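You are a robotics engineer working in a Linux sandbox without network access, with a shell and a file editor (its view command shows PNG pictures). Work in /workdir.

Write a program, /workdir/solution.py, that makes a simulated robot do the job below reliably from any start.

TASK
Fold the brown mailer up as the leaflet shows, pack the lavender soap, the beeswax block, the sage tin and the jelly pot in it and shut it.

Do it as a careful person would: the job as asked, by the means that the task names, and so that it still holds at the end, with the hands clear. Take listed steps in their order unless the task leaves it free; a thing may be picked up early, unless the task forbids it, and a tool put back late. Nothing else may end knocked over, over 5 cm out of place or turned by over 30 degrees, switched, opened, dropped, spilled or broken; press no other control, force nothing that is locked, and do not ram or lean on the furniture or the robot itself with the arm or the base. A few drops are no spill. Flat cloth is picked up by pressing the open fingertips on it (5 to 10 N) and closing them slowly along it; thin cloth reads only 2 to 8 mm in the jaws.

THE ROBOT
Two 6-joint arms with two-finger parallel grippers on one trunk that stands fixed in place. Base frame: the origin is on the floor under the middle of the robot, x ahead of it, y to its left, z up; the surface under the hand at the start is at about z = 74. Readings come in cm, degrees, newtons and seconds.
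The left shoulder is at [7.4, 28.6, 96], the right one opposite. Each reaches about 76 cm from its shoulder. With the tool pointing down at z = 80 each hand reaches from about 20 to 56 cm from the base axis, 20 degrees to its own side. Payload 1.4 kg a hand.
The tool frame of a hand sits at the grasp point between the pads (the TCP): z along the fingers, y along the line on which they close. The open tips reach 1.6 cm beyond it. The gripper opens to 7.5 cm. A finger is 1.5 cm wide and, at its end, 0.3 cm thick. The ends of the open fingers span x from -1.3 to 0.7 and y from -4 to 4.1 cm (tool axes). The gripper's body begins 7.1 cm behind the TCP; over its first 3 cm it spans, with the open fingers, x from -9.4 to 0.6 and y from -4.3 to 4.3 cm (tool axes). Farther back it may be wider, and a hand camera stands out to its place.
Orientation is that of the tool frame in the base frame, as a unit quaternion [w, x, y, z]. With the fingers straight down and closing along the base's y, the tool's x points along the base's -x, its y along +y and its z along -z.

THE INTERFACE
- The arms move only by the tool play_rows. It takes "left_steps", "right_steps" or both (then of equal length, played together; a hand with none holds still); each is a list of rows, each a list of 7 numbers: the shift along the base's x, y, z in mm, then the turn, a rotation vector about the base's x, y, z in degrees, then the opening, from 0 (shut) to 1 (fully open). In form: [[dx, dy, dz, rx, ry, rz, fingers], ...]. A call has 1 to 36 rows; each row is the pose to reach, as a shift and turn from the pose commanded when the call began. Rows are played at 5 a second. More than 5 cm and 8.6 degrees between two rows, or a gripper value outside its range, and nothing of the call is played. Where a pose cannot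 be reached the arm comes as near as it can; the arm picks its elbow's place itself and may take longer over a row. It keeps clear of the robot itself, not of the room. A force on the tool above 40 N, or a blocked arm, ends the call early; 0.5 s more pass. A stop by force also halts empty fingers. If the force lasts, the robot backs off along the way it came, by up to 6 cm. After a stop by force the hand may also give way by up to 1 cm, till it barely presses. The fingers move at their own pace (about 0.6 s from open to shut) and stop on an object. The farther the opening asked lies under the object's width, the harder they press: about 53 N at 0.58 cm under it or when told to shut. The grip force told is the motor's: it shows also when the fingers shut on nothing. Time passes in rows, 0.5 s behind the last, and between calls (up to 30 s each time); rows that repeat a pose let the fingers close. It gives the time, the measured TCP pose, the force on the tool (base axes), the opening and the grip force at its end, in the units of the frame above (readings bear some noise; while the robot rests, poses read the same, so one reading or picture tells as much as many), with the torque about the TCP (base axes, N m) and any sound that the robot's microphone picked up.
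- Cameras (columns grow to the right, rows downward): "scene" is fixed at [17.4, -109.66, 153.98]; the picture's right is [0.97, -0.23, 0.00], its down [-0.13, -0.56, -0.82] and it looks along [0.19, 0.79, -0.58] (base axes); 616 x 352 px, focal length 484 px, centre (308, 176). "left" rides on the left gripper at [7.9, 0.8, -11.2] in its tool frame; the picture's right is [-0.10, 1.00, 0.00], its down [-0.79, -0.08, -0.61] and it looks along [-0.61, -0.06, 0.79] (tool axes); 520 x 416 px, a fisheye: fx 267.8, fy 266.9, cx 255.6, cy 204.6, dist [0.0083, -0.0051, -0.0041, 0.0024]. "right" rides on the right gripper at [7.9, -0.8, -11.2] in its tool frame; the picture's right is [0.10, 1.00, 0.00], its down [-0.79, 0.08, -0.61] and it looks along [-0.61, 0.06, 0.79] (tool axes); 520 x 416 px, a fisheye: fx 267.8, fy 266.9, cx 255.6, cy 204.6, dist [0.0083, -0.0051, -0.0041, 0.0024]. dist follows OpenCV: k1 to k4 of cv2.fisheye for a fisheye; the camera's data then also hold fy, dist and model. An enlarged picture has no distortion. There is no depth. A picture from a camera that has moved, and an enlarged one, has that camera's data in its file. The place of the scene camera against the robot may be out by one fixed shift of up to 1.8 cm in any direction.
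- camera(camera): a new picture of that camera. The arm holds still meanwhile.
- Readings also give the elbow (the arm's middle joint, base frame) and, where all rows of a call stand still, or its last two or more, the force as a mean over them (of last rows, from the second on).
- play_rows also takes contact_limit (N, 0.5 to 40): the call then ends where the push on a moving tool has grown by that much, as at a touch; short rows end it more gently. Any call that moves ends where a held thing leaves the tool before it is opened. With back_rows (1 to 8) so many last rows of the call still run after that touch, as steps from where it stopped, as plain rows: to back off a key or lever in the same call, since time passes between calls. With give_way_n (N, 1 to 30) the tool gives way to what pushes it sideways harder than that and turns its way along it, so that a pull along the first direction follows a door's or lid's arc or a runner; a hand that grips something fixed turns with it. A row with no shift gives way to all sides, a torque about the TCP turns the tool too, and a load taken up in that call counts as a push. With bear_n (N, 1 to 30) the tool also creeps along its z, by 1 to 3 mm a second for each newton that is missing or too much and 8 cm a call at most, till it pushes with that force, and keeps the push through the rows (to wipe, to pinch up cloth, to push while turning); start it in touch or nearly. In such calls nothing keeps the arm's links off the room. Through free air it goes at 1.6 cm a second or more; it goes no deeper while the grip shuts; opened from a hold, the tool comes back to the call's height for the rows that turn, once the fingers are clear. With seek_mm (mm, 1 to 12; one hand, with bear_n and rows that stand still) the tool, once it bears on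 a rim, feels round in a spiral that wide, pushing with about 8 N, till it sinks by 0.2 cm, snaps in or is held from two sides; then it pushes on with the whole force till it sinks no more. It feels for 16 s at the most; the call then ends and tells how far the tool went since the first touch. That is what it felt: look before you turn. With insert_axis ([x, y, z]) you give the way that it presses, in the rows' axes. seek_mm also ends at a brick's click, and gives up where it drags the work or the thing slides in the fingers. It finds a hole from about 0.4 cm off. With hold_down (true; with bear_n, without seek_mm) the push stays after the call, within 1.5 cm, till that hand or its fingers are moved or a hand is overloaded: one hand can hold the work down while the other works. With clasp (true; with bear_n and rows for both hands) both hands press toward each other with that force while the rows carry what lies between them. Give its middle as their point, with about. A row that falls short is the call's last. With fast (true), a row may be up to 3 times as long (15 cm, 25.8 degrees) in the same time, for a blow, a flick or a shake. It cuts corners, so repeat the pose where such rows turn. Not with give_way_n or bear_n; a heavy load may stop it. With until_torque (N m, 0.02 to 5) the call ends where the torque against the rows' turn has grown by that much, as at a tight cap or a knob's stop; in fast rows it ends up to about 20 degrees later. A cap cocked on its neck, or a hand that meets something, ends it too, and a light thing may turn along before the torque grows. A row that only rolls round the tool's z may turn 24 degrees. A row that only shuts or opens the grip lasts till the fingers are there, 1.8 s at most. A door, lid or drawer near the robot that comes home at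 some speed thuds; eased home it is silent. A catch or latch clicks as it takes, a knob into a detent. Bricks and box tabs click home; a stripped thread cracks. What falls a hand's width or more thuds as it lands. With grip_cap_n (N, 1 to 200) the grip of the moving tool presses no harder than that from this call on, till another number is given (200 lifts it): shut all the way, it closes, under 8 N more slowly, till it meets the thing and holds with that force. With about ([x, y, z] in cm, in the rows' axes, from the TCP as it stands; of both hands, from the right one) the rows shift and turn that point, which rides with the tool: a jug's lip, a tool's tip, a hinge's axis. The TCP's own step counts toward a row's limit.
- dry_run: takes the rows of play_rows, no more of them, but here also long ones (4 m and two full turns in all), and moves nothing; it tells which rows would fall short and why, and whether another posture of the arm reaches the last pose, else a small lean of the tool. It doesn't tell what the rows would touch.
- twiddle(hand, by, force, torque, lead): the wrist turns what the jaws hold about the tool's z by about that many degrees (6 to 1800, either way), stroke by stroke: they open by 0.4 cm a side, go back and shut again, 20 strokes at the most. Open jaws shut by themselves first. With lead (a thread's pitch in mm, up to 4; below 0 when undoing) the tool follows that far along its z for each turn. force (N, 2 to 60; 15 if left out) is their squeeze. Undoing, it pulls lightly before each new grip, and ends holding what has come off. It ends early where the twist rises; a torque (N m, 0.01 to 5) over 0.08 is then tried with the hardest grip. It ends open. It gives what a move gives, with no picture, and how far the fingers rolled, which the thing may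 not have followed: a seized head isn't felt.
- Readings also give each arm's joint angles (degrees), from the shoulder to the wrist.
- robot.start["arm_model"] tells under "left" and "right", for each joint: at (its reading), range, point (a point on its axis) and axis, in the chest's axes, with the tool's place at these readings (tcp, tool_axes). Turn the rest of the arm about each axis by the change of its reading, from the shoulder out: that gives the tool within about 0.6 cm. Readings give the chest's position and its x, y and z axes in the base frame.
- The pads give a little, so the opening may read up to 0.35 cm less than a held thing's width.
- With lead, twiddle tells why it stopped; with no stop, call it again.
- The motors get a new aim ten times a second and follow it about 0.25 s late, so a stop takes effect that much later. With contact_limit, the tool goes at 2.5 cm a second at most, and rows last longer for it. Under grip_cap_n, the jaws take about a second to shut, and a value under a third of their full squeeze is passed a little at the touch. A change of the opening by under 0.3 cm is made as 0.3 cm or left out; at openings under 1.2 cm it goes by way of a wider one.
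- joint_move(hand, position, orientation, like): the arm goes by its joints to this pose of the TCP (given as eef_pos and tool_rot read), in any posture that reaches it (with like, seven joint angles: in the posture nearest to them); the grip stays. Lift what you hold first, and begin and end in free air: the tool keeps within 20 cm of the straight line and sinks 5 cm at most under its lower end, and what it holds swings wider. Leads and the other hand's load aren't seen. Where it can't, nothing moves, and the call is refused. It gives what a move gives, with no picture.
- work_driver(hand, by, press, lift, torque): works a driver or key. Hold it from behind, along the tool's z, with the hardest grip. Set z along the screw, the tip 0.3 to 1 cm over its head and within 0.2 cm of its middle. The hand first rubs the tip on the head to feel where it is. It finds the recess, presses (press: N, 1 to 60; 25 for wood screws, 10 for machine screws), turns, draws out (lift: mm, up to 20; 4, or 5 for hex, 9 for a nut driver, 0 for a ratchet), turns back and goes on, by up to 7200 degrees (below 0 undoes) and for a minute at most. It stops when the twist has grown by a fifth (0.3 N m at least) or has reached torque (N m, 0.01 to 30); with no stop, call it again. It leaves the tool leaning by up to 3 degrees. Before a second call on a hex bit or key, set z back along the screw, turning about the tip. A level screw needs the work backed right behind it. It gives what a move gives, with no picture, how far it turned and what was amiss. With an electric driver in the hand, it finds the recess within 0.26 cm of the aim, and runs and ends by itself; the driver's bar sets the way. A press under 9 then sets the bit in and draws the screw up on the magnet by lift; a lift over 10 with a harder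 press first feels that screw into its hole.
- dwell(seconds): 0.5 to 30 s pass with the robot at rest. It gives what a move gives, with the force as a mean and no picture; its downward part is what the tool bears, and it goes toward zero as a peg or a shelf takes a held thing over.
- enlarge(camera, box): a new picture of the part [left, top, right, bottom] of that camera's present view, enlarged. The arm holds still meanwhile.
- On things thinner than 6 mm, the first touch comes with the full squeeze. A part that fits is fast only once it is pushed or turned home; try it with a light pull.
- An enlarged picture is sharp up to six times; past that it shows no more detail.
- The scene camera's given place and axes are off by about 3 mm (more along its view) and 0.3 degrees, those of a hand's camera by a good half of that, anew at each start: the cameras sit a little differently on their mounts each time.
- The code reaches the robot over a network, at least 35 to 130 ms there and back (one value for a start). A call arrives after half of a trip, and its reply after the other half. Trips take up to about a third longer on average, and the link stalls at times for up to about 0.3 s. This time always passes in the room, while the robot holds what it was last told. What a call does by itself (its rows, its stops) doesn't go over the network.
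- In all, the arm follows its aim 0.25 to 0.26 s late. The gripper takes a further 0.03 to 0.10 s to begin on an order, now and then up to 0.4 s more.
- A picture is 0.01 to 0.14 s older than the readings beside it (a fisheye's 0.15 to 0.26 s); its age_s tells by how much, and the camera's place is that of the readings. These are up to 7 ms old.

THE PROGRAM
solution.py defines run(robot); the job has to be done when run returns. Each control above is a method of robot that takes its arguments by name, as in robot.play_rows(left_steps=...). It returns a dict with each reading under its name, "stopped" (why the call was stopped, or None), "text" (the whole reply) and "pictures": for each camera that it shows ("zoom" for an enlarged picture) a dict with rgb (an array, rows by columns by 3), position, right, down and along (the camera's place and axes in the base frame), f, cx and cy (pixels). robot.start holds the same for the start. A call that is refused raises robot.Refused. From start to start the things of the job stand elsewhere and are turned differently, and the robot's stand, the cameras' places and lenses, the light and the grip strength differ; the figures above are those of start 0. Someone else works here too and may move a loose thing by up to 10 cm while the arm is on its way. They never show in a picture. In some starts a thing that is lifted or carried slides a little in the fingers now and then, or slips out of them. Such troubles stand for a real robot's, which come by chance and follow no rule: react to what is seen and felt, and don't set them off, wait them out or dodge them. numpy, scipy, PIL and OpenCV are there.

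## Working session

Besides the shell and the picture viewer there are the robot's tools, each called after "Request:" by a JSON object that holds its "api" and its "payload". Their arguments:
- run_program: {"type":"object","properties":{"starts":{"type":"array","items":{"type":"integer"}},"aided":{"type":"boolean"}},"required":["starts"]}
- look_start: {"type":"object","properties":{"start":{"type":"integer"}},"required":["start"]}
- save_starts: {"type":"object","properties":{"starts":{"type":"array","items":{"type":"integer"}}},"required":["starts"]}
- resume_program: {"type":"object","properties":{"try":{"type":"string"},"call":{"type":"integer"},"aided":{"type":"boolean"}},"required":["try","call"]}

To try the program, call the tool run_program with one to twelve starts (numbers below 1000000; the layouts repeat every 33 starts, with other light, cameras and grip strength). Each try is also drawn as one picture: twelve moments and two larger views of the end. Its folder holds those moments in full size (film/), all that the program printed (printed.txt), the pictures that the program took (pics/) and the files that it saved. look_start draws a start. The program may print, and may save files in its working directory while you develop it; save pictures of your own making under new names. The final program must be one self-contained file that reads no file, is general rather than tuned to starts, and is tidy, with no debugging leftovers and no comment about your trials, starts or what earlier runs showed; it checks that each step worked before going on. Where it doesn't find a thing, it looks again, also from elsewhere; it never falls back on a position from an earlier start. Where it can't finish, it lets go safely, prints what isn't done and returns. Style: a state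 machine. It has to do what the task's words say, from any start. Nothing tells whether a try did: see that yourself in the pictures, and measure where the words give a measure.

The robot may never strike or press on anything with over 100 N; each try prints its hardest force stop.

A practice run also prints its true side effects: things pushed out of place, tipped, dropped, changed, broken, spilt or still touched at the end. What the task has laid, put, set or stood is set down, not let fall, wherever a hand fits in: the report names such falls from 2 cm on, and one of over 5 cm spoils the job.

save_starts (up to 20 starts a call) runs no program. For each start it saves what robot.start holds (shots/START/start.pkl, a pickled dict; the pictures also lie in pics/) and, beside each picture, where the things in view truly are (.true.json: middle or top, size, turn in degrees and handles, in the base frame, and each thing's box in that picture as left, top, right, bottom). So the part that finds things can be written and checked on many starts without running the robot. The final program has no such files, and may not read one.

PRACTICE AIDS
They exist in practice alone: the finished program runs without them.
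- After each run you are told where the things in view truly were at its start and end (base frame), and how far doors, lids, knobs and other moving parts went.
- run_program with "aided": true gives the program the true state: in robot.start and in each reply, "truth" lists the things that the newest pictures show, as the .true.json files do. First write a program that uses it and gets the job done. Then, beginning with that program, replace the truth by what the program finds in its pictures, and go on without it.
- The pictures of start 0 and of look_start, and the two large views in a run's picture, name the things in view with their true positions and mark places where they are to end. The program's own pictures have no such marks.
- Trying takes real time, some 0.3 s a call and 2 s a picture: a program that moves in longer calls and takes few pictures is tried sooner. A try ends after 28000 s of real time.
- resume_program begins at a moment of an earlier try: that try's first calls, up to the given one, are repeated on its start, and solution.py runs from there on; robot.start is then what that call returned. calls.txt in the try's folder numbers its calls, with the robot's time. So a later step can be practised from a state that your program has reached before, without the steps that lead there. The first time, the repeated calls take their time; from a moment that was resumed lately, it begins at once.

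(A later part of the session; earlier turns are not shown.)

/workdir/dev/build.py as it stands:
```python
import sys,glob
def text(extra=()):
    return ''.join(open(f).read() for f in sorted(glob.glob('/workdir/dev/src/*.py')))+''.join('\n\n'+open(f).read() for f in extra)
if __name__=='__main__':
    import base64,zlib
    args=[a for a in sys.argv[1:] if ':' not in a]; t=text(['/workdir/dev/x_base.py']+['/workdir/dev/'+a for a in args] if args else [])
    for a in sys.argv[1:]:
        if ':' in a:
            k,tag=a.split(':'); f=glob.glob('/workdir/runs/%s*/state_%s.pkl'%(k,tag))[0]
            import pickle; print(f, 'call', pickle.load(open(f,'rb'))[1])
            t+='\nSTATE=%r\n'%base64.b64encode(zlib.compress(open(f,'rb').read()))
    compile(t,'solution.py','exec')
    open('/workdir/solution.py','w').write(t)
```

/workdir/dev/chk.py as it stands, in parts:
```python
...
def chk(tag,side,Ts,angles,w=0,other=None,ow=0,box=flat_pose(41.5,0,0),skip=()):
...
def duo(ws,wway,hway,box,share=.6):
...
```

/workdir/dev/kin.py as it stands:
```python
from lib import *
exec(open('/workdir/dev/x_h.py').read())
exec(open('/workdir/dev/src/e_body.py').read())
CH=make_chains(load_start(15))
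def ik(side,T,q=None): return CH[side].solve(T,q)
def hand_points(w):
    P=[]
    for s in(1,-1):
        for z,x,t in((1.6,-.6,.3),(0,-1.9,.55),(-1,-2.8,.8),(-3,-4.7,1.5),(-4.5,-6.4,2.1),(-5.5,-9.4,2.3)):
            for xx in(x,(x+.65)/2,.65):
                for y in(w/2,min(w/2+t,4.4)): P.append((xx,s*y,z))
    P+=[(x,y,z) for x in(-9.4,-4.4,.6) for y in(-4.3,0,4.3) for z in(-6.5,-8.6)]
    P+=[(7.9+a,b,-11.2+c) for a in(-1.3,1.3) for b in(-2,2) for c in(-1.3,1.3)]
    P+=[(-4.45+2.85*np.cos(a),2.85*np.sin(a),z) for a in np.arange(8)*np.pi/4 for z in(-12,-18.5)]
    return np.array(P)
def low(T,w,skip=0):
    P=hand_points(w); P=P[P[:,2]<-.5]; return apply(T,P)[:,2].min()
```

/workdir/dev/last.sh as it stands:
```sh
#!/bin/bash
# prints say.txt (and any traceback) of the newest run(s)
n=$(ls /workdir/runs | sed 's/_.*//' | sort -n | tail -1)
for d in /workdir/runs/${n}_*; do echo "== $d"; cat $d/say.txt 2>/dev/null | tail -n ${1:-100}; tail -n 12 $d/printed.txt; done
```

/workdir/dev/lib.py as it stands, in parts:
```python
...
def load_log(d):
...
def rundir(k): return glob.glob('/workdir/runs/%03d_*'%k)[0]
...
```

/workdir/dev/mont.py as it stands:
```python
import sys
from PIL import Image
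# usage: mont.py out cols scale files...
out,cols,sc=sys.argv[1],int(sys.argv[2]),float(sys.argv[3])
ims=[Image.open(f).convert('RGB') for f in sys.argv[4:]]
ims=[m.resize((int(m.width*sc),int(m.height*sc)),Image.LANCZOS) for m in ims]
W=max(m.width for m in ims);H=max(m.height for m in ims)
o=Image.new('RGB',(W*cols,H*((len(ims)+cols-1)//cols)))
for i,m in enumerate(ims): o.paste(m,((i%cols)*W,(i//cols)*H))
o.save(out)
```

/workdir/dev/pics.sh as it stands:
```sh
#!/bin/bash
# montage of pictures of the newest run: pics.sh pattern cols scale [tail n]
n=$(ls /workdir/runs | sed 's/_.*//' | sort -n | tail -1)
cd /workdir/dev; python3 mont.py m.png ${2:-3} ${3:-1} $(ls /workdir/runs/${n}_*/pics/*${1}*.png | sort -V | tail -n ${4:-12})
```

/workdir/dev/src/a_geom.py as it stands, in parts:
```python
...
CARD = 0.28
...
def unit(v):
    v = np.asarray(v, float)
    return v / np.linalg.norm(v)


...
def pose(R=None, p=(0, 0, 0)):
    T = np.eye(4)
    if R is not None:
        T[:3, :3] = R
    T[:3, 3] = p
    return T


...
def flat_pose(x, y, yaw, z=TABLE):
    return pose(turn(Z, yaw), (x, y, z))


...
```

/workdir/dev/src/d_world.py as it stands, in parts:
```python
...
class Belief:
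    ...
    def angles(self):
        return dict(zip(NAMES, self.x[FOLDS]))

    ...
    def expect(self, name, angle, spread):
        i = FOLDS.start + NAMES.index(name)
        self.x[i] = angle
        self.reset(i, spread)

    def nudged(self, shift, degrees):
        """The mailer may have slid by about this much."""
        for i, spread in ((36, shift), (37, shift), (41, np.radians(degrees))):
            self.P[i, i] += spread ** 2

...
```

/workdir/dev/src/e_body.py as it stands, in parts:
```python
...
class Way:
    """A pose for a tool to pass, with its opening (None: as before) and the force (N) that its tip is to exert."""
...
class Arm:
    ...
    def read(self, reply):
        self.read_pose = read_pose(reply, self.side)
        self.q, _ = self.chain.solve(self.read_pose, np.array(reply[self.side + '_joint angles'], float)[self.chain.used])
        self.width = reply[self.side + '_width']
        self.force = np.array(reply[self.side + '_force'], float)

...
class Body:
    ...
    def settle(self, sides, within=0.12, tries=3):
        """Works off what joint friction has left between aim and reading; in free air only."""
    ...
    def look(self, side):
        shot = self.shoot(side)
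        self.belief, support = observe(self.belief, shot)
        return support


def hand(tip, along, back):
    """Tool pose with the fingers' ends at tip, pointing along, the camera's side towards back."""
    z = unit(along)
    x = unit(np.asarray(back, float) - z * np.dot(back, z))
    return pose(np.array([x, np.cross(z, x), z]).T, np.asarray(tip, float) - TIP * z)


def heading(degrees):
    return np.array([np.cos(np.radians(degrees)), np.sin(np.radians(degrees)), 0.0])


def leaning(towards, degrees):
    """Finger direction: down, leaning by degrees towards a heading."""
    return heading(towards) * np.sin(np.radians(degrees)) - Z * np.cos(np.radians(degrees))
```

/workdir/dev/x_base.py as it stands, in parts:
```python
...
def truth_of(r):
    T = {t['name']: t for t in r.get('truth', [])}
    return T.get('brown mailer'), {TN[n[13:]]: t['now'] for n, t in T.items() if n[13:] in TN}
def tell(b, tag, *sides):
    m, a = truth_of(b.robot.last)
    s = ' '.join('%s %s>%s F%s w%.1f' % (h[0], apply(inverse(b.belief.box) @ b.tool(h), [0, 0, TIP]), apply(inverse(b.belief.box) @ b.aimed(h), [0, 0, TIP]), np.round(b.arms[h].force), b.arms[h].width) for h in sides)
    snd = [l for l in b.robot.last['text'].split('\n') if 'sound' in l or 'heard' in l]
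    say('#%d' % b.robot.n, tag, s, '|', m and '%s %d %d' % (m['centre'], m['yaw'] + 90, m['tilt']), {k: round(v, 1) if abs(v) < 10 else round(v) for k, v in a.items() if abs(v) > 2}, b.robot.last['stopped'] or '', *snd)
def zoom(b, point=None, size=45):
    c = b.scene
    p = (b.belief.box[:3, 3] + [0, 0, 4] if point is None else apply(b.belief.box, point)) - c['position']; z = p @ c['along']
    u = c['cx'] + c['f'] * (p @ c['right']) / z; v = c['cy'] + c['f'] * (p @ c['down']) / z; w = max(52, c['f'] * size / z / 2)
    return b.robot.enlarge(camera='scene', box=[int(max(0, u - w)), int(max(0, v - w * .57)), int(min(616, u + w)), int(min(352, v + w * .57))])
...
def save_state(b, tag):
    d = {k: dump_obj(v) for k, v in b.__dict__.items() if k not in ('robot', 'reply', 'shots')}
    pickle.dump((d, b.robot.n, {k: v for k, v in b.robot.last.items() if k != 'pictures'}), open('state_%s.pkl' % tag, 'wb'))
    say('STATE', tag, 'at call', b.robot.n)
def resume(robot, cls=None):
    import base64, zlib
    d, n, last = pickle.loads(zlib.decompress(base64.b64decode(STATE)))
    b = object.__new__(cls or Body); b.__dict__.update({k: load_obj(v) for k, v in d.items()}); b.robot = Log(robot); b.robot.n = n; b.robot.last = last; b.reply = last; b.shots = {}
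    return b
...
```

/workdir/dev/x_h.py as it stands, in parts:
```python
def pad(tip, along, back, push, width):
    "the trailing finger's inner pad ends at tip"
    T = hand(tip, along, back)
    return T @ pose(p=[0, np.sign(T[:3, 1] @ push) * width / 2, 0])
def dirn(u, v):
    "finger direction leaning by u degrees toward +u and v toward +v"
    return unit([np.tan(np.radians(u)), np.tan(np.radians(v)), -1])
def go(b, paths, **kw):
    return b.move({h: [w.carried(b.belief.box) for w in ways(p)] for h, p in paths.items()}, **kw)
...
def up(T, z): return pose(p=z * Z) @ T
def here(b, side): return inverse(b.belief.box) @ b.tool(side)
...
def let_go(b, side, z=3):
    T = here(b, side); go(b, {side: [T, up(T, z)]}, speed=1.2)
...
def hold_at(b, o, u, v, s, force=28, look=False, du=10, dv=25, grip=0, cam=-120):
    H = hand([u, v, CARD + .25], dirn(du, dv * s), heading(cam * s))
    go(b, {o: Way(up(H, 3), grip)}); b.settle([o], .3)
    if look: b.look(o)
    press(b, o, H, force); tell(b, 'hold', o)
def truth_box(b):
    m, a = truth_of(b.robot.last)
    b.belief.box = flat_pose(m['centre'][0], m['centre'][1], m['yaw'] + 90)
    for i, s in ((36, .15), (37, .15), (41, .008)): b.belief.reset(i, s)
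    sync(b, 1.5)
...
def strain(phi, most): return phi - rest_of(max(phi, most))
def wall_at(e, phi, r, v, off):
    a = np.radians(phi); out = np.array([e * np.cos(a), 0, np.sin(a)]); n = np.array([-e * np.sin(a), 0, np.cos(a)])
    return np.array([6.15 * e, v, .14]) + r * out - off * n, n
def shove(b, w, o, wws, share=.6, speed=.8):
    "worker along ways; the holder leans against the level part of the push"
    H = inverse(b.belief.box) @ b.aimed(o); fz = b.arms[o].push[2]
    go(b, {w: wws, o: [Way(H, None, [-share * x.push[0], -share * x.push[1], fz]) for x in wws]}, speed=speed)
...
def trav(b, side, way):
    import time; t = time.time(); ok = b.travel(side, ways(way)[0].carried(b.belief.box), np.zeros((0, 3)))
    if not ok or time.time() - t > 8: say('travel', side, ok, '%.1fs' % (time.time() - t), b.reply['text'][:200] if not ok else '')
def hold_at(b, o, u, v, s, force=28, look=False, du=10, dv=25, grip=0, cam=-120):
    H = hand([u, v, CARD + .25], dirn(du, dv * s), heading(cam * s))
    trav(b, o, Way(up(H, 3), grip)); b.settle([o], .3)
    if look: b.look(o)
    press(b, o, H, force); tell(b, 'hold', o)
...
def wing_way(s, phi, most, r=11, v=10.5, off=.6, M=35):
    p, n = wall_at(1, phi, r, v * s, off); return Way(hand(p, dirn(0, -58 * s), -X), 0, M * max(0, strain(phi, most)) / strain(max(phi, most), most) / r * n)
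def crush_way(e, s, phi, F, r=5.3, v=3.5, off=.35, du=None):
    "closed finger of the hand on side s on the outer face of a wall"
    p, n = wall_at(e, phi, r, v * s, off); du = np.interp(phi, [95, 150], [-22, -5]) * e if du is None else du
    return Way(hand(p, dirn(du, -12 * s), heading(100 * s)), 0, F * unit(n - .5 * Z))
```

Request:
{"api": "resume_program", "payload": {"try": "041_start15", "call": 175, "aided": true}}

```text
start 15: the program ran to its end; ended at 350 s after 34 calls; force stops 0; side effects: none; picture: runs/045_start15/film.png
truly, at the start (base frame, cm): brown mailer middle [34.4, 0.3, 74.1], turned -90.0 degrees; lavender soap middle [55.4, -23.8, 75.2], turned -66.0 degrees; brown mailer inside top [34.8, 0.3, 74.3], turned -90.0 degrees; beeswax block middle [42.8, 37.0, 75.0], turned -31.0 degrees; sage tin middle [64.9, 20.8, 75.2], turned 13.0 degrees; jelly pot middle [63.5, -21.9, 75.9], turned -15.0 degrees; brown mailer left outer wall middle [34.3, 13.3, 74.1], turned to 0.0 degrees (shut 90.0, open 0.0); brown mailer right outer wall middle [34.5, -12.7, 74.1], turned to 0.0 degrees (shut 90.0, open 0.0); brown mailer left wall top middle [34.3, 16.8, 74.1], turned to 0.0 degrees (shut 90.0, open 0.0); brown mailer left front ear middle [25.2, 12.5, 74.1], turned to -0.0 degrees (shut 90.0, open 0.0); brown mailer right wall top middle [34.5, -16.1, 74.1], turned to 0.0 degrees (shut 90.0, open 0.0); brown mailer right front ear middle [25.3, -12.0, 74.1], turned to -0.0 degrees (shut 90.0, open 0.0); brown mailer left inner wall middle [34.3, 20.3, 74.1], turned to 0.0 degrees (shut 90.0, open 0.0); brown mailer right inner wall middle [34.6, -19.6, 74.1], turned to 0.0 degrees (shut 90.0, open 0.0); brown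 mailer right back ear middle [43.7, -11.8, 74.1], turned to 0.0 degrees (shut 90.0, open 0.0); brown mailer front wall middle [25.1, 0.3, 74.1], turned to 0.0 degrees (shut 90.0, open 0.0)
truly, at the end (base frame, cm): brown mailer middle [43.4, -1.5, 74.2], turned -83.0 degrees; lavender soap middle [55.4, -23.8, 75.2], turned -66.0 degrees; brown mailer inside top [43.8, -1.4, 74.3], turned -83.0 degrees; beeswax block middle [42.8, 37.0, 75.0], turned -31.0 degrees; sage tin middle [64.9, 20.8, 75.2], turned 13.0 degrees; jelly pot middle [63.5, -21.9, 75.9], turned -15.0 degrees; brown mailer right wall top middle [45.3, -17.8, 74.2], turned to 0.9 degrees (shut 90.0, open 0.0); brown mailer right outer wall middle [44.9, -14.4, 74.1], turned to -0.0 degrees (shut 90.0, open 0.0); brown mailer right inner wall middle [45.7, -21.3, 74.2], turned to 0.1 degrees (shut 90.0, open 0.0); brown mailer right back ear middle [52.3, -12.1, 77.3], turned to -39.5 degrees (shut 90.0, open 0.0); brown mailer right lid wing middle [49.2, -11.9, 86.4], turned to 1.2 degrees (shut 90.0, open 0.0); brown mailer right front ear middle [35.7, -14.7, 74.2], turned to 1.2 degrees (shut 90.0, open 0.0); brown mailer left lid wing middle [46.0, 9.9, 86.3], turned to 17.0 degrees (shut 90.0, open 0.0); brown mailer left back ear middle [49.5, 10.9, 77.3], turned to -39.5 degrees (shut 90.0, open 0.0); brown mailer left inner wall middle [41.1, 18.3, 74.3], turned to 1.1 degrees (shut 90.0, open 0.0); brown mailer left wall top middle [41.5, 14.9, 74.2], turned to 1.1 degrees (shut 90.0, open 0.0)
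truly, parts that move: brown mailer left outer wall turns from 90 (shut) to 0 (open) degrees: 0 at the start, 0 to 0.3 on the way, 0 at the end; brown mailer right outer wall turns from 90 (shut) to 0 (open) degrees: 0 at the start, 0 to 0.5 on the way, -0 at the end; brown mailer left wall top turns from 90 (shut) to 0 (open) degrees: 0 at the start, 0 to 1.2 on the way, 1.1 at the end; brown mailer left front ear turns from 90 (shut) to 0 (open) degrees: -0 at the start, -0 to -0 on the way, 0 at the end; brown mailer right wall top turns from 90 (shut) to 0 (open) degrees: 0 at the start, 0 to 0.9 on the way, 0.9 at the end; brown mailer right front ear turns from 90 (shut) to 0 (open) degrees: -0 at the start, -0 to 1.2 on the way, 1.2 at the end; brown mailer left inner wall turns from 90 (shut) to 0 (open) degrees: 0 at the start, 0 to 1.1 on the way, 1.1 at the end; brown mailer right inner wall turns from 90 (shut) to 0 (open) degrees: 0 at the start, 0 to 0.1 on the way, 0.1 at the end
```

```bash
cd /workdir/dev; ./last.sh | cut -c1-260; ./pics.sh zoom 3 0.8 3
```

```text
== /workdir/runs/045_start15
press miss -0.06
#181 hold r [ -1.5 -14.9   0. ]>[ -1.3 -14.8   0.5] F[ 4.  2. 20.] w0.0 | [43.5, -1.4, 74.2] 6 0 {'wingL': 12, 'back': 73} 
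   #186 look l 0.64 [43.5 -1.4] 5.9 
#188 pushed l [-3.1 10.8  5.9]>[-2.8 10.5  6.5] F[2. 1. 2.] w0.0 r [ -1.4 -15.    0.1]>[ -1.3 -14.8   0.5] F[ 3.  2. 19.] w0.0 | [43.5, -1.4, 74.2] 6 0 {'wingL': 33, 'backearR': -3.5, 'backearL': -3.1} 
#189 free l [-3.3 10.8  5.8]>[-2.8 10.5  6.5] F[1. 1. 2.] w0.0 | [43.4, -1.4, 74.2] 6 0 {'wingL': 33, 'backearL': -5.9, 'backearR': -5.6} 
#192 above r [ 2.3 -3.4  6.2]>[ 2.3 -3.5  6.3] F[1. 0. 1.] w0.0 | [43.4, -1.4, 74.2] 6 0 {'wingL': 33, 'back': 138, 'lid': 8.1, 'backearL': -6.3, 'backearR': -5.9} 
#194 crush 8 r [ 0.9 -3.5  4.7]>[ 2.  -3.5  3.5] F[ 5.  2. 10.] w0.0 | [43.4, -1.5, 74.1] 6 0 {'wingL': 24, 'back': 143, 'lid': 7.5, 'backearL': -12, 'backearR': -11} 
#195 crush 12 r [ 0.6 -3.6  4.2]>[ 1.6 -3.5  2.9] F[ 4.  2. 13.] w0.0 | [43.4, -1.5, 74.1] 6 0 {'wingL': 17, 'back': 146, 'lid': 7.1, 'backearL': -19, 'backearR': -19} 
#196 crush 16 r [ 0.3 -3.5  3.8]>[ 1.4 -3.5  2.5] F[ 4.  2. 18.] w0.0 | [43.4, -1.5, 74.1] 6 0 {'wingL': 17, 'back': 148, 'lid': 7.7, 'backearL': -26, 'backearR': -26} 
#197 crush 20 r [ 0.  -3.6  3.3]>[ 1.2 -3.5  1.9] F[ 4.  1. 21.] w0.0 | [43.4, -1.5, 74.1] 6 0 {'wingL': 17, 'back': 151, 'lid': 9.4, 'backearL': -33, 'backearR': -33} 
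#198 crush 25 r [-0.2 -3.6  2.7]>[ 1.  -3.5  1.4] F[ 4.  2. 26.] w0.0 | [43.4, -1.5, 74.1] 6 0 {'wingL': 17, 'back': 154, 'lid': 11, 'backearL': -46, 'backearR': -46} 
#199 crush 30 r [-0.6 -3.8  1.5]>[ 0.9 -3.5  1. ] F[ 2.  2. 28.] w0.0 | [43.4, -1.5, 74.1] 6 0 {'wingL': 17, 'back': 162, 'lid': 12, 'backearR': -72, 'backearL': -72} 
#201 back r [ 2.8 -3.   7.9]>[ 2.3 -3.5  6.8] F[-1. -1.  0.] w0.0 l [-3.6 10.8  5.5]>[-2.8 10.5  6.5] F[-0. -0.  2.] w0.0 | [43.4, -1.4, 74.1] 6 0 {'wingL': 18, 'lid': 2.2, 'back': 147, 'backearL': -42, 'backearR': -42} 
press miss -0.06
#206 hold r [ -1.5 -14.9  -0. ]>[ -1.2 -14.6   0.5] F[ 3.  2. 20.] w0.0 | [43.4, -1.5, 74.2] 7 0 {'wingL': 18, 'backearR': -40, 'backearL': -40} 
#208 relaxed l [10.4 17.  10.5]>[10.5 17.  10.2] F[-1. -1.  0.] w0.0 | [43.4, -1.5, 74.2] 7 0 {'backearR': -40, 'wingL': 17, 'backearL': -40} 
STATE a at call 209
```

View /workdir/dev/m.png

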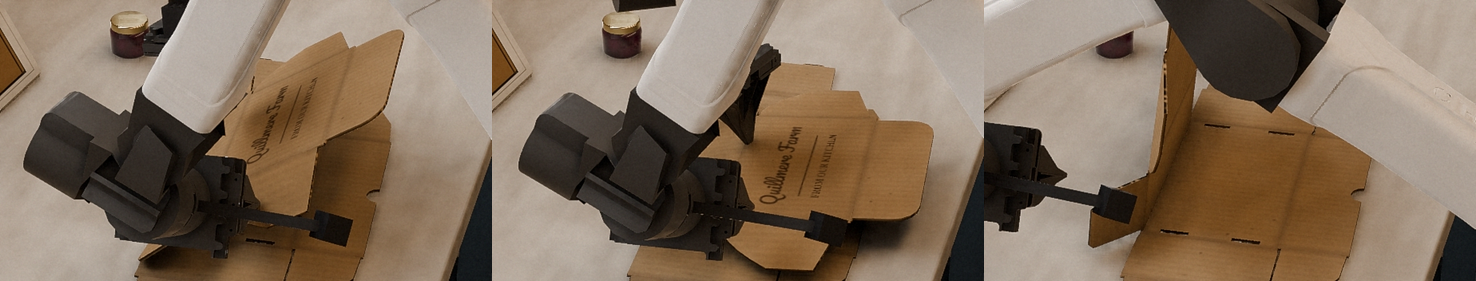

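```bash
cd /workdir/dev; cat > tr.py <<'E'
from lib import *
exec(open('x_base.py').read())
k=int(sys.argv[1]); names=sys.argv[2:]
for e in load_log(rundir(k)):
    m,a=truth_of(e['r'])
    print(e['n'],e['name'],{n:a.get(n) for n in names})
E
python3 tr.py 45 back lid backearL | tail -24; python3 - <<'E'
import sys; sys.path.insert(0,'/workdir/dev')
from lib import *
L=load_log(rundir(45))
for t in L[-1]['r']['truth']: print(t)
E
```

```text
186 camera {'back': None, 'lid': None, 'backearL': -1.1}
187 play_rows {'back': 73.1, 'lid': 0.9, 'backearL': -1.1}
188 play_rows {'back': None, 'lid': None, 'backearL': -3.1}
189 play_rows {'back': None, 'lid': None, 'backearL': -5.9}
190 play_rows {'back': 138.4, 'lid': 8.1, 'backearL': -6.3}
191 play_rows {'back': 138.4, 'lid': 8.1, 'backearL': -6.3}
192 play_rows {'back': 138.4, 'lid': 8.1, 'backearL': -6.3}
193 enlarge {'back': 138.4, 'lid': 8.1, 'backearL': -6.3}
194 play_rows {'back': 142.6, 'lid': 7.5, 'backearL': -11.9}
195 play_rows {'back': 145.7, 'lid': 7.1, 'backearL': -19.2}
196 play_rows {'back': 148.4, 'lid': 7.7, 'backearL': -26.2}
197 play_rows {'back': 150.8, 'lid': 9.4, 'backearL': -33.4}
198 play_rows {'back': 154.5, 'lid': 11.2, 'backearL': -45.9}
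199 play_rows {'back': 162.2, 'lid': 11.5, 'backearL': -71.8}
200 enlarge {'back': 162.3, 'lid': 11.5, 'backearL': -72.6}
201 play_rows {'back': 147.4, 'lid': 2.2, 'backearL': -42.1}
202 play_rows {'back': None, 'lid': None, 'backearL': -41.0}
203 play_rows {'back': None, 'lid': None, 'backearL': -40.9}
204 play_rows {'back': None, 'lid': None, 'backearL': -40.8}
205 play_rows {'back': None, 'lid': None, 'backearL': -40.5}
206 play_rows {'back': None, 'lid': None, 'backearL': -40.3}
207 play_rows {'back': None, 'lid': None, 'backearL': -39.5}
208 play_rows {'back': None, 'lid': None, 'backearL': -39.5}
209 enlarge {'back': None, 'lid': None, 'backearL': -39.5}
{'name': 'brown mailer', 'centre': [43.4, -1.5, 74.2], 'size': [19.6, 12.3, 0.3], 'yaw': -83.0, 'tilt': 0, 'foot_top_z': [74.0, 74.3]}
{'name': 'lavender soap', 'centre': [55.4, -23.8, 75.2], 'size': [7.0, 4.4, 2.4], 'yaw': -66.0, 'tilt': 0, 'foot_top_z': [74.0, 76.4]}
{'name': 'brown mailer inside', 'top': [43.8, -1.4, 74.3], 'size': [15.2, 9.6], 'yaw': -83.0}
{'name': 'beeswax block', 'centre': [42.8, 37.0, 75.0], 'size': [6.4, 3.2, 2.0], 'yaw': -31.0, 'tilt': 0, 'foot_top_z': [74.0, 76.0]}
{'name': 'sage tin', 'centre': [64.9, 20.8, 75.2], 'size': [4.9, 4.9, 2.4], 'yaw': 13.0, 'tilt': 0, 'foot_top_z': [74.0, 76.4]}
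{'name': 'jelly pot', 'centre': [63.5, -21.9, 75.9], 'size': [4.3, 4.3, 3.9], 'yaw': -15.0, 'tilt': 0, 'foot_top_z': [74.0, 77.9]}
{'name': 'brown mailer right wall top', 'centre': [45.3, -17.8, 74.2], 'moves': 'turns', 'axis': [-0.99, -0.12, 0.0], 'pivot': [45.3, -17.5, 74.1], 'now': 0.9, 'shut_open': [90.0, 0.0]}
{'name': 'brown mailer right outer wall', 'centre': [44.9, -14.4, 74.1], 'moves': 'turns', 'axis': [-0.99, -0.12, 0.0], 'pivot': [44.6, -11.2, 74.2], 'now': -0.0, 'shut_open': [90.0, 0.0]}
{'name': 'brown mailer right inner wall', 'centre': [45.7, -21.3, 74.2], 'handles': [[46.0, -23.6, 74.3]], 'moves': 'turns', 'axis': [-0.99, -0.12, 0.0], 'pivot': [45.4, -18.2, 74.2], 'now': 0.1, 'shut_open': [90.0, 0.0]}
{'name': 'brown mailer right back ear', 'centre': [52.3, -12.1, 77.3], 'handles': [[53.9, -13.6, 77.1]], 'moves': 'turns', 'axis': [0.11, 0.01, -0.99], 'pivot': [50.3, -10.2, 77.4], 'now': -39.5, 'shut_open': [90.0, 0.0]}
{'name': 'brown mailer right lid wing', 'centre': [49.2, -11.9, 86.4], 'handles': [[49.3, -14.2, 87.7]], 'moves': 'turns', 'axis': [0.14, 0.02, -0.99], 'pivot': [49.0, -9.6, 86.2], 'now': 1.2, 'shut_open': [90.0, 0.0]}
{'name': 'brown mailer right front ear', 'centre': [35.7, -14.7, 74.2], 'handles': [[36.4, -16.8, 74.3]], 'moves': 'turns', 'axis': [-0.99, -0.12, 0.01], 'pivot': [35.2, -12.0, 74.2], 'now': 1.2, 'shut_open': [90.0, 0.0]}
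{'name': 'brown mailer left lid wing', 'centre': [46.0, 9.9, 86.3], 'handles': [[44.9, 11.9, 87.5]], 'moves': 'turns', 'axis': [-0.14, -0.02, 0.99], 'pivot': [47.0, 7.7, 86.2], 'now': 17.0, 'shut_open': [90.0, 0.0]}
{'name': 'brown mailer left back ear', 'centre': [49.5, 10.9, 77.3], 'handles': [[50.8, 12.8, 77.1]], 'moves': 'turns', 'axis': [-0.11, -0.01, 0.99], 'pivot': [48.0, 8.6, 77.4], 'now': -39.5, 'shut_open': [90.0, 0.0]}
{'name': 'brown mailer left inner wall', 'centre': [41.1, 18.3, 74.3], 'handles': [[40.8, 20.6, 74.4]], 'moves': 'turns', 'axis': [0.99, 0.12, 0.0], 'pivot': [41.4, 15.2, 74.2], 'now': 1.1, 'shut_open': [90.0, 0.0]}
{'name': 'brown mailer left wall top', 'centre': [41.5, 14.9, 74.2], 'moves': 'turns', 'axis': [0.99, 0.12, 0.0], 'pivot': [41.5, 14.5, 74.2], 'now': 1.1, 'shut_open': [90.0, 0.0]}
```

```bash
cd /workdir/dev
cat > x_e24.py <<'E'
def run(robot):
    b = resume(robot); w, o, s = 'left', 'right', 1
    truth_box(b); b.belief.expect('back', 96, 1); b.belief.expect('front', 0, .2)
    P = lambda tip, lean=43, g=7.5: pad(tip, leaning(15, lean), heading(-75), X, g)
    K = lambda phi, r=9: hand(wall_at(1, phi, r, 4, -.45)[0], dirn(35, -10), Y)
    trav(b, o, Way(P([-13.6, -4, 1.6], 40), 7.5)); b.settle([o]); b.look(o); go(b, {o: P([-13.6, -4, 1.5], 40)}); b.settle([o])
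    trav(b, w, Way(K(110), 0)); b.settle([w], .3)
    go(b, {w: [K(p) for p in (95, 85, 75, 62)]}, speed=.8); b.settle([w], .3); tell(b, 'rocked', w); zoom(b)
    go(b, {o: P([-9.4, -4, 1.5])}, speed=.8, contact_limit=12); tell(b, 'under', o)
    go(b, {w: [K(p) for p in (75, 85, 100)]}, speed=.8); tell(b, 'released', w, o)
    w, o, s = o, w, -s
    Hh = hand([.8, 3.5, CARD + .25], dirn(3, -21), heading(125))
    go(b, {o: [up(Hh, 3), up(Hh, 1)]}, speed=1.5); b.settle([o], .3); go(b, {o: Way(Hh, None, -28 * Z)}); tell(b, 'held', o, w); zoom(b)
    save_state(b, 'a')
    def at(phi, most=0, r=5.0, F=None, lean=None):
        p, n = wall_at(-1, phi, r, -4, .14); g = np.interp(phi, [25, 50], [6, 2.4]); lean = np.interp(phi, [60, 140], [43, 48]) if lean is None else lean
        if phi < 47: p = wall_at(-1, phi, 6.23, -4, .14)[0] + np.interp(phi, [20, 47], [3, 1.23]) * leaning(0, 43); n = unit(n + .4 * X)
        return Way(P(p, lean, g), g, 33 * max(0, strain(phi, most)) / max(strain(max(phi, most), most), 14) / r * n if F is None else -F * Z)
    shove(b, w, o, [at(p) for p in (40, 50, 60, 75, 90, 105, 120, 135)]); tell(b, 'pushed', w, o)
    C = lambda phi, F: Way(hand(wall_at(-1, phi, 5, 4, .35)[0], dirn(3, -21), heading(125)), 0, -F * Z)
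    go(b, {o: [Hh, pose(p=[.5, 0, 6]) @ Hh, up(C(135, 0).T, 2)]}, speed=1.5); b.settle([o], .3); tell(b, 'above', w, o); zoom(b)
    for p, F, l in ((140, 6, 35), (146, 11, 25), (151, 15, 20), (156, 19, 20), (161, 23, 20)):
        go(b, {o: C(p, F), w: at(p, F=F, lean=l)}, speed=.7); tell(b, 'crush %d' % F, o, w)
    zoom(b)
    go(b, {o: [C(150, 5), C(140, 0), up(C(140, 0).T, 2.5), pose(p=[.5, 0, 6]) @ Hh, Hh, Way(Hh, 0, -20 * Z)], w: [at(150, F=5, lean=25), at(140, F=5, lean=35), at(135, F=5, lean=40)]}, speed=1); tell(b, 'eased', w, o)
    shove(b, w, o, [at(120, 160), at(100, 160), at(80, 160)]); go(b, {w: pose(p=[-2, 0, 3]) @ here(b, w)}); b.belief.expect('front', 92, 8); b.belief.nudged(.7, 3); tell(b, 'relaxed', w)
    let_go(b, o, 3); trav(b, o, hand([-2, 22, 16], dirn(0, -30), Y)); b.belief.expect('back', 85, 8)
    for n in ('frontearL', 'frontearR'): b.belief.expect(n, -30, 15)
    b.look(o); zoom(b)
    save_state(b, 'b')
E
cat > t11.py <<'E'
from chk import *
B=flat_pose(43.5,-1.5,6)
P = lambda tip, lean=43, g=7.5: pad(tip, leaning(15, lean), heading(-75), X, g)
C = lambda phi, F: Way(hand(wall_at(-1, phi, 5, 4, .35)[0], dirn(3, -21), heading(125)), 0, -F * Z)
for p, F, l in ((140, 6, 35), (146, 11, 25), (151, 15, 20), (156, 19, 20), (161, 23, 20)):
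    w=Way(P(wall_at(-1,p,5,-4,.14)[0],l,2.4),2.4,-F*Z)
    print(p,duo('right',[w],C(p,F),B,0)); chk('l','left',C(p,F).T,{'back':85,'front':p},box=B); chk('r','right',w.T,{'back':85,'front':p},2.4,box=B)
K = lambda phi, r=9: hand(wall_at(1, phi, r, 4, -.45)[0], dirn(35, -10), Y)
chk('K','left',[K(110)],{'back':96},other=P([-13.6, -4, 1.5], 40),ow=7.5,box=B)
E
python3 t11.py
```

```text
140 [-0.64  1.23  1.55 10.67 47.92]
l              ik [57] j4 plate 17.0 table 4.8 hands [] {'front': 0.1, 'tuck': 0.9}
r              ik [47] j6 plate 11.5 table 5.2 hands [] {'front': 0.1}
146 [-1.37  0.71  2.25 13.83 47.95]
l              ik [58] j4 plate 17.3 table 4.4 hands [] {'front': 0.1, 'tuck': 0.5}
r              ik [47] j6 plate 15.4 table 5.2 hands [] {'front': 0.1}
151 [-1.37  0.92  1.78 14.34 47.66]
l              ik [58] j4 plate 17.6 table 4.0 hands [] {'front': 0.2, 'lid': 0.9, 'tuck': 0.2}
r              ik [47] j6 plate 16.3 table 4.8 hands [] {'front': 0.1}
156 [-1.38  1.94  2.02 13.44 47.5 ]
l              ik [58] j4 plate 17.8 table 3.6 hands [] {'front': 0.2, 'lid': 0.6, 'tuck': -0.1}
r              ik [47] j6 plate 16.2 table 4.4 hands [] {'front': 0.1}
161 [-1.38  3.04  2.51 12.48 47.36]
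l              ik [59] j4 plate 18.0 table 3.2 hands [] {'front': 0.2, 'lid': 0.4, 'tuck': -0.3}
r              ik [47] j6 plate 16.1 table 4.0 hands [] {'front': 0.1}
K              ik [67] j5 plate 17.2 table 9.2 hands 5.4 {}
```

```bash
cd /workdir/dev; cat > t11.py <<'E'
from chk import *
B=flat_pose(43.5,-1.5,6)
P = lambda tip, lean=43, g=7.5: pad(tip, leaning(15, lean), heading(-75), X, g)
for vr,vl,dv,cam in ((-4,7.5,-28,125),(-4,7.5,-28,100),(-5.5,7.5,-25,110),(-5.5,7.5,-20,110)):
  C = lambda phi, F: Way(hand(wall_at(-1, phi, 5, vl, .35)[0], dirn(3, dv), heading(cam)), 0, -F * Z)
  print(vr,vl,dv,cam)
  for p, F, l in ((140, 6, 40), (151, 15, 30), (161, 23, 30)):
    w=Way(P(wall_at(-1,p,5,vr,.14)[0],l,2.4),2.4,-F*Z)
    print(p,duo('right',[w],C(p,F),B,0))
  chk('l','left',C(p,F).T,{'back':85,'front':p},box=B)
E
python3 t11.py
```

```text
-4 7.5 -28 125
140 [ 3.15  5.22  5.61  8.75 46.36]
151 [ 1.69  6.49  7.55 11.51 47.68]
161 [ 1.72  9.27  9.26  9.93 47.37]
l              ik [66] j5 plate 17.4 table 3.1 hands [] {'front': 0.2, 'lid': 0.3, 'tuck': -0.2, 'wingL': 0.5}
-4 7.5 -28 100
140 [ 0.9   2.61  4.09  8.75 46.36]
151 [-0.24  3.81  4.13 11.51 47.68]
161 [-0.21  6.7   6.01  9.93 47.37]
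l              ik [67] j5 plate 18.3 table 3.1 hands [] {'front': 0.1}
-5.5 7.5 -25 110
140 [ 2.32  4.08  5.21  8.76 43.79]
151 [ 0.78  5.08  5.92 11.57 46.  ]
161 [ 0.81  7.91  7.76  9.91 45.69]
l              ik [66] j4 plate 18.5 table 3.1 hands [] {'front': 0.2, 'tuck': 0.5}
-5.5 7.5 -20 110
140 [ 1.63  3.44  4.52  8.76 43.79]
151 [ 0.22  4.26  5.27 11.57 46.  ]
161 [ 0.24  7.03  7.04  9.91 45.69]
l              ik [61] j4 plate 18.6 table 3.2 hands [] {'front': 0.2, 'tuck': 0.7}
```

```bash
cd /workdir/dev; python3 - <<'E'
t=open('x_e24.py').read()
t=t.replace("P([-13.6, -4,","P([-13.6, -5,").replace("P([-9.4, -4,","P([-9.4, -5,").replace("wall_at(-1, phi, r, -4, .14)","wall_at(-1, phi, r, -5, .14)").replace("6.23, -4,","6.23, -5,")
t=t.replace("wall_at(-1, phi, 5, 4, .35)[0], dirn(3, -21), heading(125)","wall_at(-1, phi, 5, 7.5, .35)[0], dirn(3, -26), heading(120)")
t=t.replace("((140, 6, 35), (146, 11, 25), (151, 15, 20), (156, 19, 20), (161, 23, 20))","((140, 6, 45), (146, 11, 40), (151, 15, 38), (156, 19, 38), (161, 23, 38))").replace("lean=25), at(140, F=5, lean=35), at(135, F=5, lean=40)","lean=40), at(140, F=5, lean=45), at(135, F=5, lean=48)")
open('x_e24.py','w').write(t)
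E
python3 build.py x_h.py x_e24.py 045:a
```

```text
/workdir/runs/045_start15/state_a.pkl call 209
```

Request:
{"api": "resume_program", "payload": {"try": "045_start15", "call": 209, "aided": true}}

```text
start 15: the program crashed; ended at 423 s after 34 calls; force stops 0; side effects: none; picture: runs/046_start15/film.png
truly, at the start (base frame, cm): brown mailer middle [34.4, 0.3, 74.1], turned -90.0 degrees; lavender soap middle [55.4, -23.8, 75.2], turned -66.0 degrees; brown mailer inside top [34.8, 0.3, 74.3], turned -90.0 degrees; beeswax block middle [42.8, 37.0, 75.0], turned -31.0 degrees; sage tin middle [64.9, 20.8, 75.2], turned 13.0 degrees; jelly pot middle [63.5, -21.9, 75.9], turned -15.0 degrees; brown mailer left outer wall middle [34.3, 13.3, 74.1], turned to 0.0 degrees (shut 90.0, open 0.0); brown mailer right outer wall middle [34.5, -12.7, 74.1], turned to 0.0 degrees (shut 90.0, open 0.0); brown mailer left wall top middle [34.3, 16.8, 74.1], turned to 0.0 degrees (shut 90.0, open 0.0); brown mailer left front ear middle [25.2, 12.5, 74.1], turned to -0.0 degrees (shut 90.0, open 0.0); brown mailer right wall top middle [34.5, -16.1, 74.1], turned to 0.0 degrees (shut 90.0, open 0.0); brown mailer right front ear middle [25.3, -12.0, 74.1], turned to -0.0 degrees (shut 90.0, open 0.0); brown mailer left inner wall middle [34.3, 20.3, 74.1], turned to 0.0 degrees (shut 90.0, open 0.0); brown mailer right inner wall middle [34.6, -19.6, 74.1], turned to 0.0 degrees (shut 90.0, open 0.0); brown mailer right back ear middle [43.7, -11.8, 74.1], turned to 0.0 degrees (shut 90.0, open 0.0); brown mailer front wall middle [25.1, 0.3, 74.1], turned to 0.0 degrees (shut 90.0, open 0.0)
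truly, at the end (base frame, cm): brown mailer middle [45.8, -0.5, 74.1], turned -88.0 degrees; lavender soap middle [55.5, -23.8, 75.2], turned -68.0 degrees; brown mailer inside top [46.2, -0.5, 74.3], turned -88.0 degrees; beeswax block middle [42.8, 37.0, 75.0], turned -31.0 degrees; sage tin middle [64.9, 20.8, 75.2], turned 13.0 degrees; jelly pot middle [63.5, -21.9, 75.9], turned -15.0 degrees; brown mailer front wall middle [36.5, -0.8, 74.2], turned to 0.0 degrees (shut 90.0, open 0.0); brown mailer left outer wall middle [45.3, 12.5, 74.2], turned to 0.0 degrees (shut 90.0, open 0.0); brown mailer back wall middle [52.4, -0.3, 77.3], turned to 81.1 degrees (shut 90.0, open 0.0); brown mailer left front ear middle [36.2, 11.4, 74.2], turned to 0.0 degrees (shut 90.0, open 0.0); brown mailer left wall top middle [45.2, 16.0, 74.2], turned to 1.1 degrees (shut 90.0, open 0.0); brown mailer left back ear middle [53.5, 11.5, 76.9], turned to -34.1 degrees (shut 90.0, open 0.0); brown mailer right front ear middle [37.0, -13.1, 74.2], turned to 1.1 degrees (shut 90.0, open 0.0); brown mailer lid middle [53.8, -0.2, 86.3], turned to 0.3 degrees (shut 90.0, open 0.0); brown mailer left lid wing middle [52.7, 10.7, 86.5], turned to 16.9 degrees (shut 90.0, open 0.0); brown mailer left inner wall middle [45.0, 19.4, 74.3], turned to 1.0 degrees (shut 90.0, open 0.0)
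truly, parts that move: brown mailer left outer wall turns from 90 (shut) to 0 (open) degrees: 0 at the start, 0 to 0.3 on the way, 0 at the end; brown mailer right outer wall turns from 90 (shut) to 0 (open) degrees: 0 at the start, 0 to 0.5 on the way, 0 at the end; brown mailer left wall top turns from 90 (shut) to 0 (open) degrees: 0 at the start, 0 to 1.2 on the way, 1.1 at the end; brown mailer left front ear turns from 90 (shut) to 0 (open) degrees: -0 at the start, -0 to -0 on the way, 0 at the end; brown mailer right wall top turns from 90 (shut) to 0 (open) degrees: 0 at the start, 0 to 0.9 on the way, 0.9 at the end; brown mailer right front ear turns from 90 (shut) to 0 (open) degrees: -0 at the start, -0 to 1.2 on the way, 1.1 at the end; brown mailer left inner wall turns from 90 (shut) to 0 (open) degrees: 0 at the start, 0 to 1.1 on the way, 1 at the end; brown mailer right inner wall turns from 90 (shut) to 0 (open) degrees: 0 at the start, 0 to 0.1 on the way, 0.1 at the end
Traceback (most recent call last):
  File "solution.py", line 1130, in run
    let_go(b, o, 3); trav(b, o, hand([-2, 22, 16], dirn(0, -30), Y)); b.belief.expect('back', 85, 8)
                     ~~~~^^^^^^^^^^^^^^^^^^^^^^^^^^^^^^^^^^^^^^^^^^^
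  File "solution.py", line 1061, in trav
    import time; t = time.time(); ok = b.travel(side, ways(way)[0].carried(b.belief.box), np.zeros((0, 3)))
                                       ~~~~~~~~^^^^^^^^^^^^^^^^^^^^^^^^^^^^^^^^^^^^^^^^^^^^^^^^^^^^^^^^^^^^
  File "solution.py", line 731, in travel
    raise Trouble(f'no free way for the {side} hand to {np.round(way.T[:3, 3], 1)}')
<run_path>.Trouble: no free way for the left hand to [38.7 20.9 91.4]
```

```bash
cd /workdir/dev; ./last.sh | cut -c1-300; ./pics.sh zoom 3 0.8 6
```

```text
== /workdir/runs/046_start15
   #214 look r 0.82 [43.5 -1.5] 6.9 
travel left True 9.6s 
#223 rocked l [9.8 3.9 8.5]>[10.   4.   8.3] F[-3.  2.  1.] w0.0 | [45.6, -0.6, 74.2] 2 0 {'wingL': 17, 'back': 81, 'backearL': -34} 
#225 under r [-6.5 -3.9  4.9]>[-6.7 -4.3  4.1] F[-2. -1.  1.] w7.5 | [45.6, -0.6, 74.2] 2 0 {'wingL': 17, 'back': 81, 'backearL': -34} 
#226 released l [4.1 4.2 8.1]>[4.1 4.  8.9] F[ 3. -3. -1.] w0.0 r [-6.5 -3.9  4.9]>[-6.7 -4.3  4.1] F[-2. -1.  2.] w7.5 | [45.6, -0.6, 74.2] 2 0 {'back': 81, 'wingL': 17, 'backearL': -34} 
#228 held l [-0.6  4.4 -0.7]>[0.8 3.5 0.5] F[ 1. -2. 27.] w0.0 r [-6.5 -3.9  4.9]>[-6.7 -4.3  4.1] F[-2. -0.  1.] w7.5 | [45.6, -0.6, 74.1] 2 0 {'back': 81, 'backearL': -34, 'wingL': 17} 
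STATE a at call 229
#230 pushed r [-2.  -5.1  4.6]>[-1.9 -4.8  4.7] F[-2. -1.  2.] w2.4 l [-0.9  4.1 -0.8]>[0.8 3.5 0.5] F[ 5. -1. 27.] w0.0 | [45.6, -0.6, 74.1] 2 0 {'back': 81, 'backearL': -34, 'backearR': -34} 
#232 above r [-1.9 -5.1  4.6]>[-1.9 -4.8  4.7] F[-1. -0.  2.] w2.4 l [-2.8  7.4  5.8]>[-2.9  7.5  5.9] F[ 3. -2. -1.] w0.0 | [45.6, -0.6, 74.1] 2 0 {'back': 81, 'backearR': -34, 'wingL': 17, 'backearL': -34} 
#234 crush 6 l [-4.3  8.8  2. ]>[-2.5  7.5  3.6] F[-0.  0.  1.] w0.0 r [-4.  -5.9  2.2]>[-1.6 -4.8  4.3] F[-2. -1.  1.] w2.4 | [45.6, -0.6, 74.1] 2 0 {'back': 81, 'backearR': -34} 
#235 crush 11 l [-4.6  9.9  0.4]>[-2.2  7.5  3.2] F[-3. -0.  1.] w0.0 r [-4.8 -6.   1.2]>[-1.2 -4.8  3.8] F[-3. -1.  7.] w2.4 | [45.6, -0.6, 74.2] 2 0 {'back': 81, 'backearL': -34} 
#236 crush 15 l [-4.6  9.9  0.3]>[-1.9  7.5  2.9] F[-2. -1.  7.] w0.0 r [-4.8 -5.9  0.9]>[-0.9 -4.8  3.4] F[-3. -1. 13.] w2.4 | [45.6, -0.6, 74.2] 2 0 {'back': 81, 'backearL': -34} 
#237 crush 19 l [-4.7 10.   0.1]>[-1.7  7.5  2.5] F[-1. -1. 13.] w0.0 r [-4.9 -6.   0.7]>[-0.7 -4.8  3. ] F[-6. -1. 23.] w2.4 | [45.6, -0.6, 74.2] 2 0 {'back': 81, 'backearL': -34} 
#238 crush 23 l [-4.7 10.  -0. ]>[-1.5  7.5  2.1] F[-2. -2. 18.] w0.0 r [-5.3 -6.1  0.2]>[-0.6 -4.8  2.6] F[-8.  1. 27.] w2.4 | [45.6, -0.6, 74.2] 2 0 {'back': 81, 'backearL': -34} 
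#240 eased r [-3.9 -5.9  2.5]>[-1.9 -4.8  4.7] F[ 2.  2. -1.] w2.4 l [ 0.2  4.2 -0. ]>[0.8 3.5 0.5] F[ 1. -0. 20.] w0.0 | [45.8, -0.5, 74.1] 2 0 {'back': 81, 'backearL': -34} 
#242 relaxed r [-6.9 -3.7 11. ]>[-7.8 -4.5  9.6] F[ 1.  2. -1.] w2.4 | [45.8, -0.5, 74.1] 2 0 {'back': 81, 'backearL': -34, 'wingL': 17} 
  File "<frozen runpy>", line 88, in _run_code
  File "solution.py", line 1130, in run
    let_go(b, o, 3); trav(b, o, hand([-2, 22, 16], dirn(0, -30), Y)); b.belief.expect('back', 85, 8)
                     ~~~~^^^^^^^^^^^^^^^^^^^^^^^^^^^^^^^^^^^^^^^^^^^
  File "solution.py", line 1061, in trav
    import time; t = time.time(); ok = b.travel(side, ways(way)[0].carried(b.belief.box), np.zeros((0, 3)))
                                       ~~~~~~~~^^^^^^^^^^^^^^^^^^^^^^^^^^^^^^^^^^^^^^^^^^^^^^^^^^^^^^^^^^^^
  File "solution.py", line 731, in travel
    raise Trouble(f'no free way for the {side} hand to {np.round(way.T[:3, 3], 1)}')
<run_path>.Trouble: no free way for the left hand to [38.7 20.9 91.4]
```

View /workdir/dev/m.png

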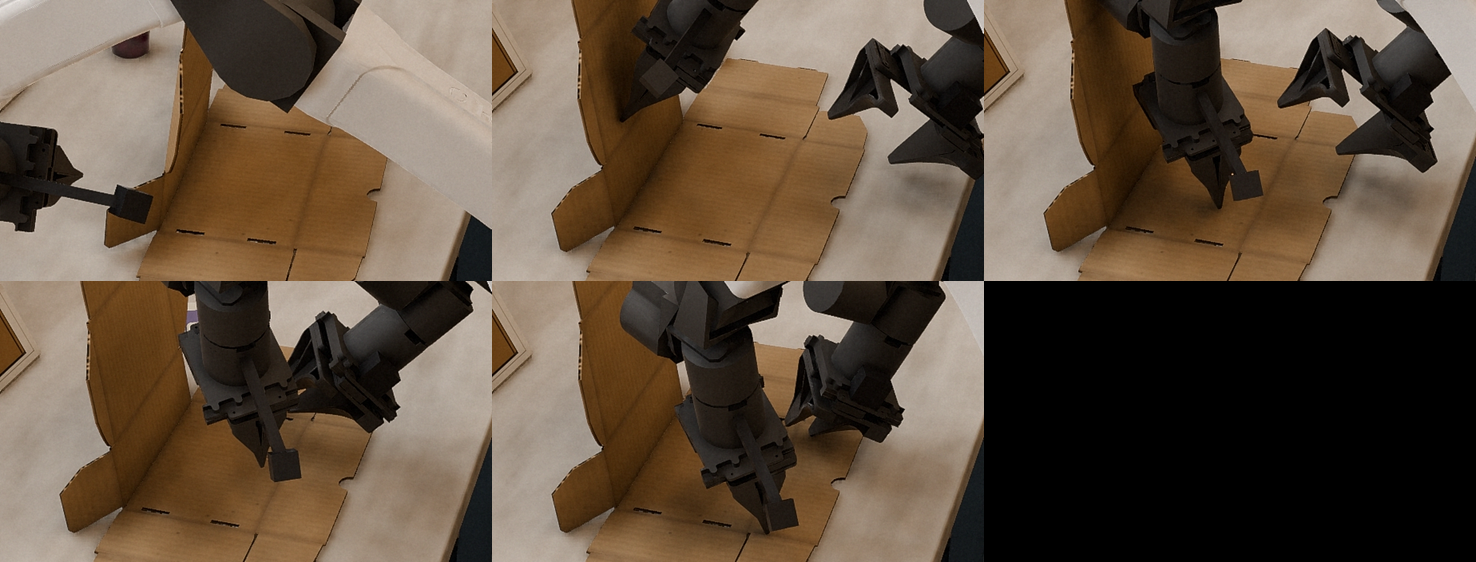

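```bash
cd /workdir/dev
cat >> x_h.py <<'E'
def crush_back(b, w, o, s, most, steps):
    hold_at(b, o, -1, -14.5 * s, s, 28, du=5, dv=32, cam=-170); a = b.belief.angles['back'] - 8
    trav(b, w, wing_way(s, a, most, v=17)); b.settle([w]); b.look(w); go(b, {w: wing_way(s, a, most)})
    shove(b, w, o, [wing_way(s, p, most) for p in np.linspace(a, 148, 8)[1:]]); tell(b, 'pushed', w, o)
    T = here(b, o); go(b, {o: [T, pose(p=[1, -4 * s, 3]) @ T]}, speed=1.2)
    b.belief.expect('back', 140, 5)
    C = lambda p, F: Way(crush_way(1, -s, p, 0).T, 0, -F * Z)
    trav(b, o, Way(up(C(140, 0).T, 2.5), 0)); b.settle([o], .3); tell(b, 'above', o)
    for p, F in steps:
        go(b, {o: C(p, F)}, speed=.7); tell(b, 'crush %d' % F, o)
    zoom(b)
    go(b, {o: [C(155, 8), C(140, 0), up(C(140, 0).T, 3)]}, speed=.8); tell(b, 'back', o, w)
    hold_at(b, o, -1, -14.5 * s, s, 28, du=5, dv=32, cam=-170)
    shove(b, w, o, [wing_way(s, p, 170) for p in np.linspace(140, 70, 5)[1:]] + [wing_way(s, 70, 170, v=17)]); let_go(b, o, 4)
E
cat > x_e24.py <<'E'
def run(robot):
    b = resume(robot); w, o, s = 'right', 'left', -1
    truth_box(b)
    P = lambda tip, lean=43, g=7.5: pad(tip, leaning(15, lean), heading(-75), X, g)
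    Hh = hand([.8, 3.5, CARD + .25], dirn(3, -21), heading(125))
    def at(phi, most=0, r=5.0, F=None, lean=None):
        p, n = wall_at(-1, phi, r, -4.5, .14); g = np.interp(phi, [25, 50], [6, 2.4]); lean = np.interp(phi, [60, 140], [43, 48]) if lean is None else lean
        if phi < 47: p = wall_at(-1, phi, 6.23, -4.5, .14)[0] + np.interp(phi, [20, 47], [3, 1.23]) * leaning(0, 43); n = unit(n + .4 * X)
        return Way(P(p, lean, g), g, 33 * max(0, strain(phi, most)) / max(strain(max(phi, most), most), 14) / r * n if F is None else -F * Z)
    shove(b, w, o, [at(p) for p in (40, 50, 60, 75, 90, 105, 120, 135)]); tell(b, 'pushed', w, o)
    C = lambda phi, F: Way(hand(wall_at(-1, phi, 5, 7.5, .35)[0], dirn(3, -26), heading(120)), 0, -F * Z)
    go(b, {o: [Hh, pose(p=[.5, 0, 6]) @ Hh, up(C(135, 0).T, 2)]}, speed=1.5); b.settle([o], .3); tell(b, 'above', w, o); zoom(b)
    for p, F, l in ((140, 6, 45), (146, 11, 40), (151, 15, 38), (156, 19, 38), (161, 23, 38)):
        go(b, {o: C(p, F), w: at(p, F=F, lean=l)}, speed=.7); tell(b, 'crush %d' % F, o, w)
    zoom(b)
    go(b, {o: [C(150, 5), C(140, 0), up(C(140, 0).T, 2.5), pose(p=[.5, 0, 6]) @ Hh, Hh, Way(Hh, 0, -20 * Z)], w: [at(150, F=5, lean=40), at(140, F=5, lean=45), at(135, F=5, lean=48)]}, speed=1); tell(b, 'eased', w, o)
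    shove(b, w, o, [at(120, 160), at(100, 160), at(80, 160)]); go(b, {w: pose(p=[-2, 0, 3]) @ here(b, w)}); tell(b, 'relaxed', w)
    let_go(b, o, 3); zoom(b); truth_box(b)
    save_state(b, 'a')
    trav(b, w, hand([-4, -22, 14], dirn(0, 30), -Y)); trav(b, o, hand([-2, 22, 16], dirn(0, -30), Y))
    crush_back(b, 'left', 'right', 1, 141, ((145, 8), (152, 14), (158, 20), (164, 26), (168, 31)))
    zoom(b); tell(b, 'relaxed', w); truth_box(b)
    save_state(b, 'b')
E
python3 build.py x_h.py x_e24.py 043:a
```

```text
/workdir/runs/043_start15/state_a.pkl call 200
```

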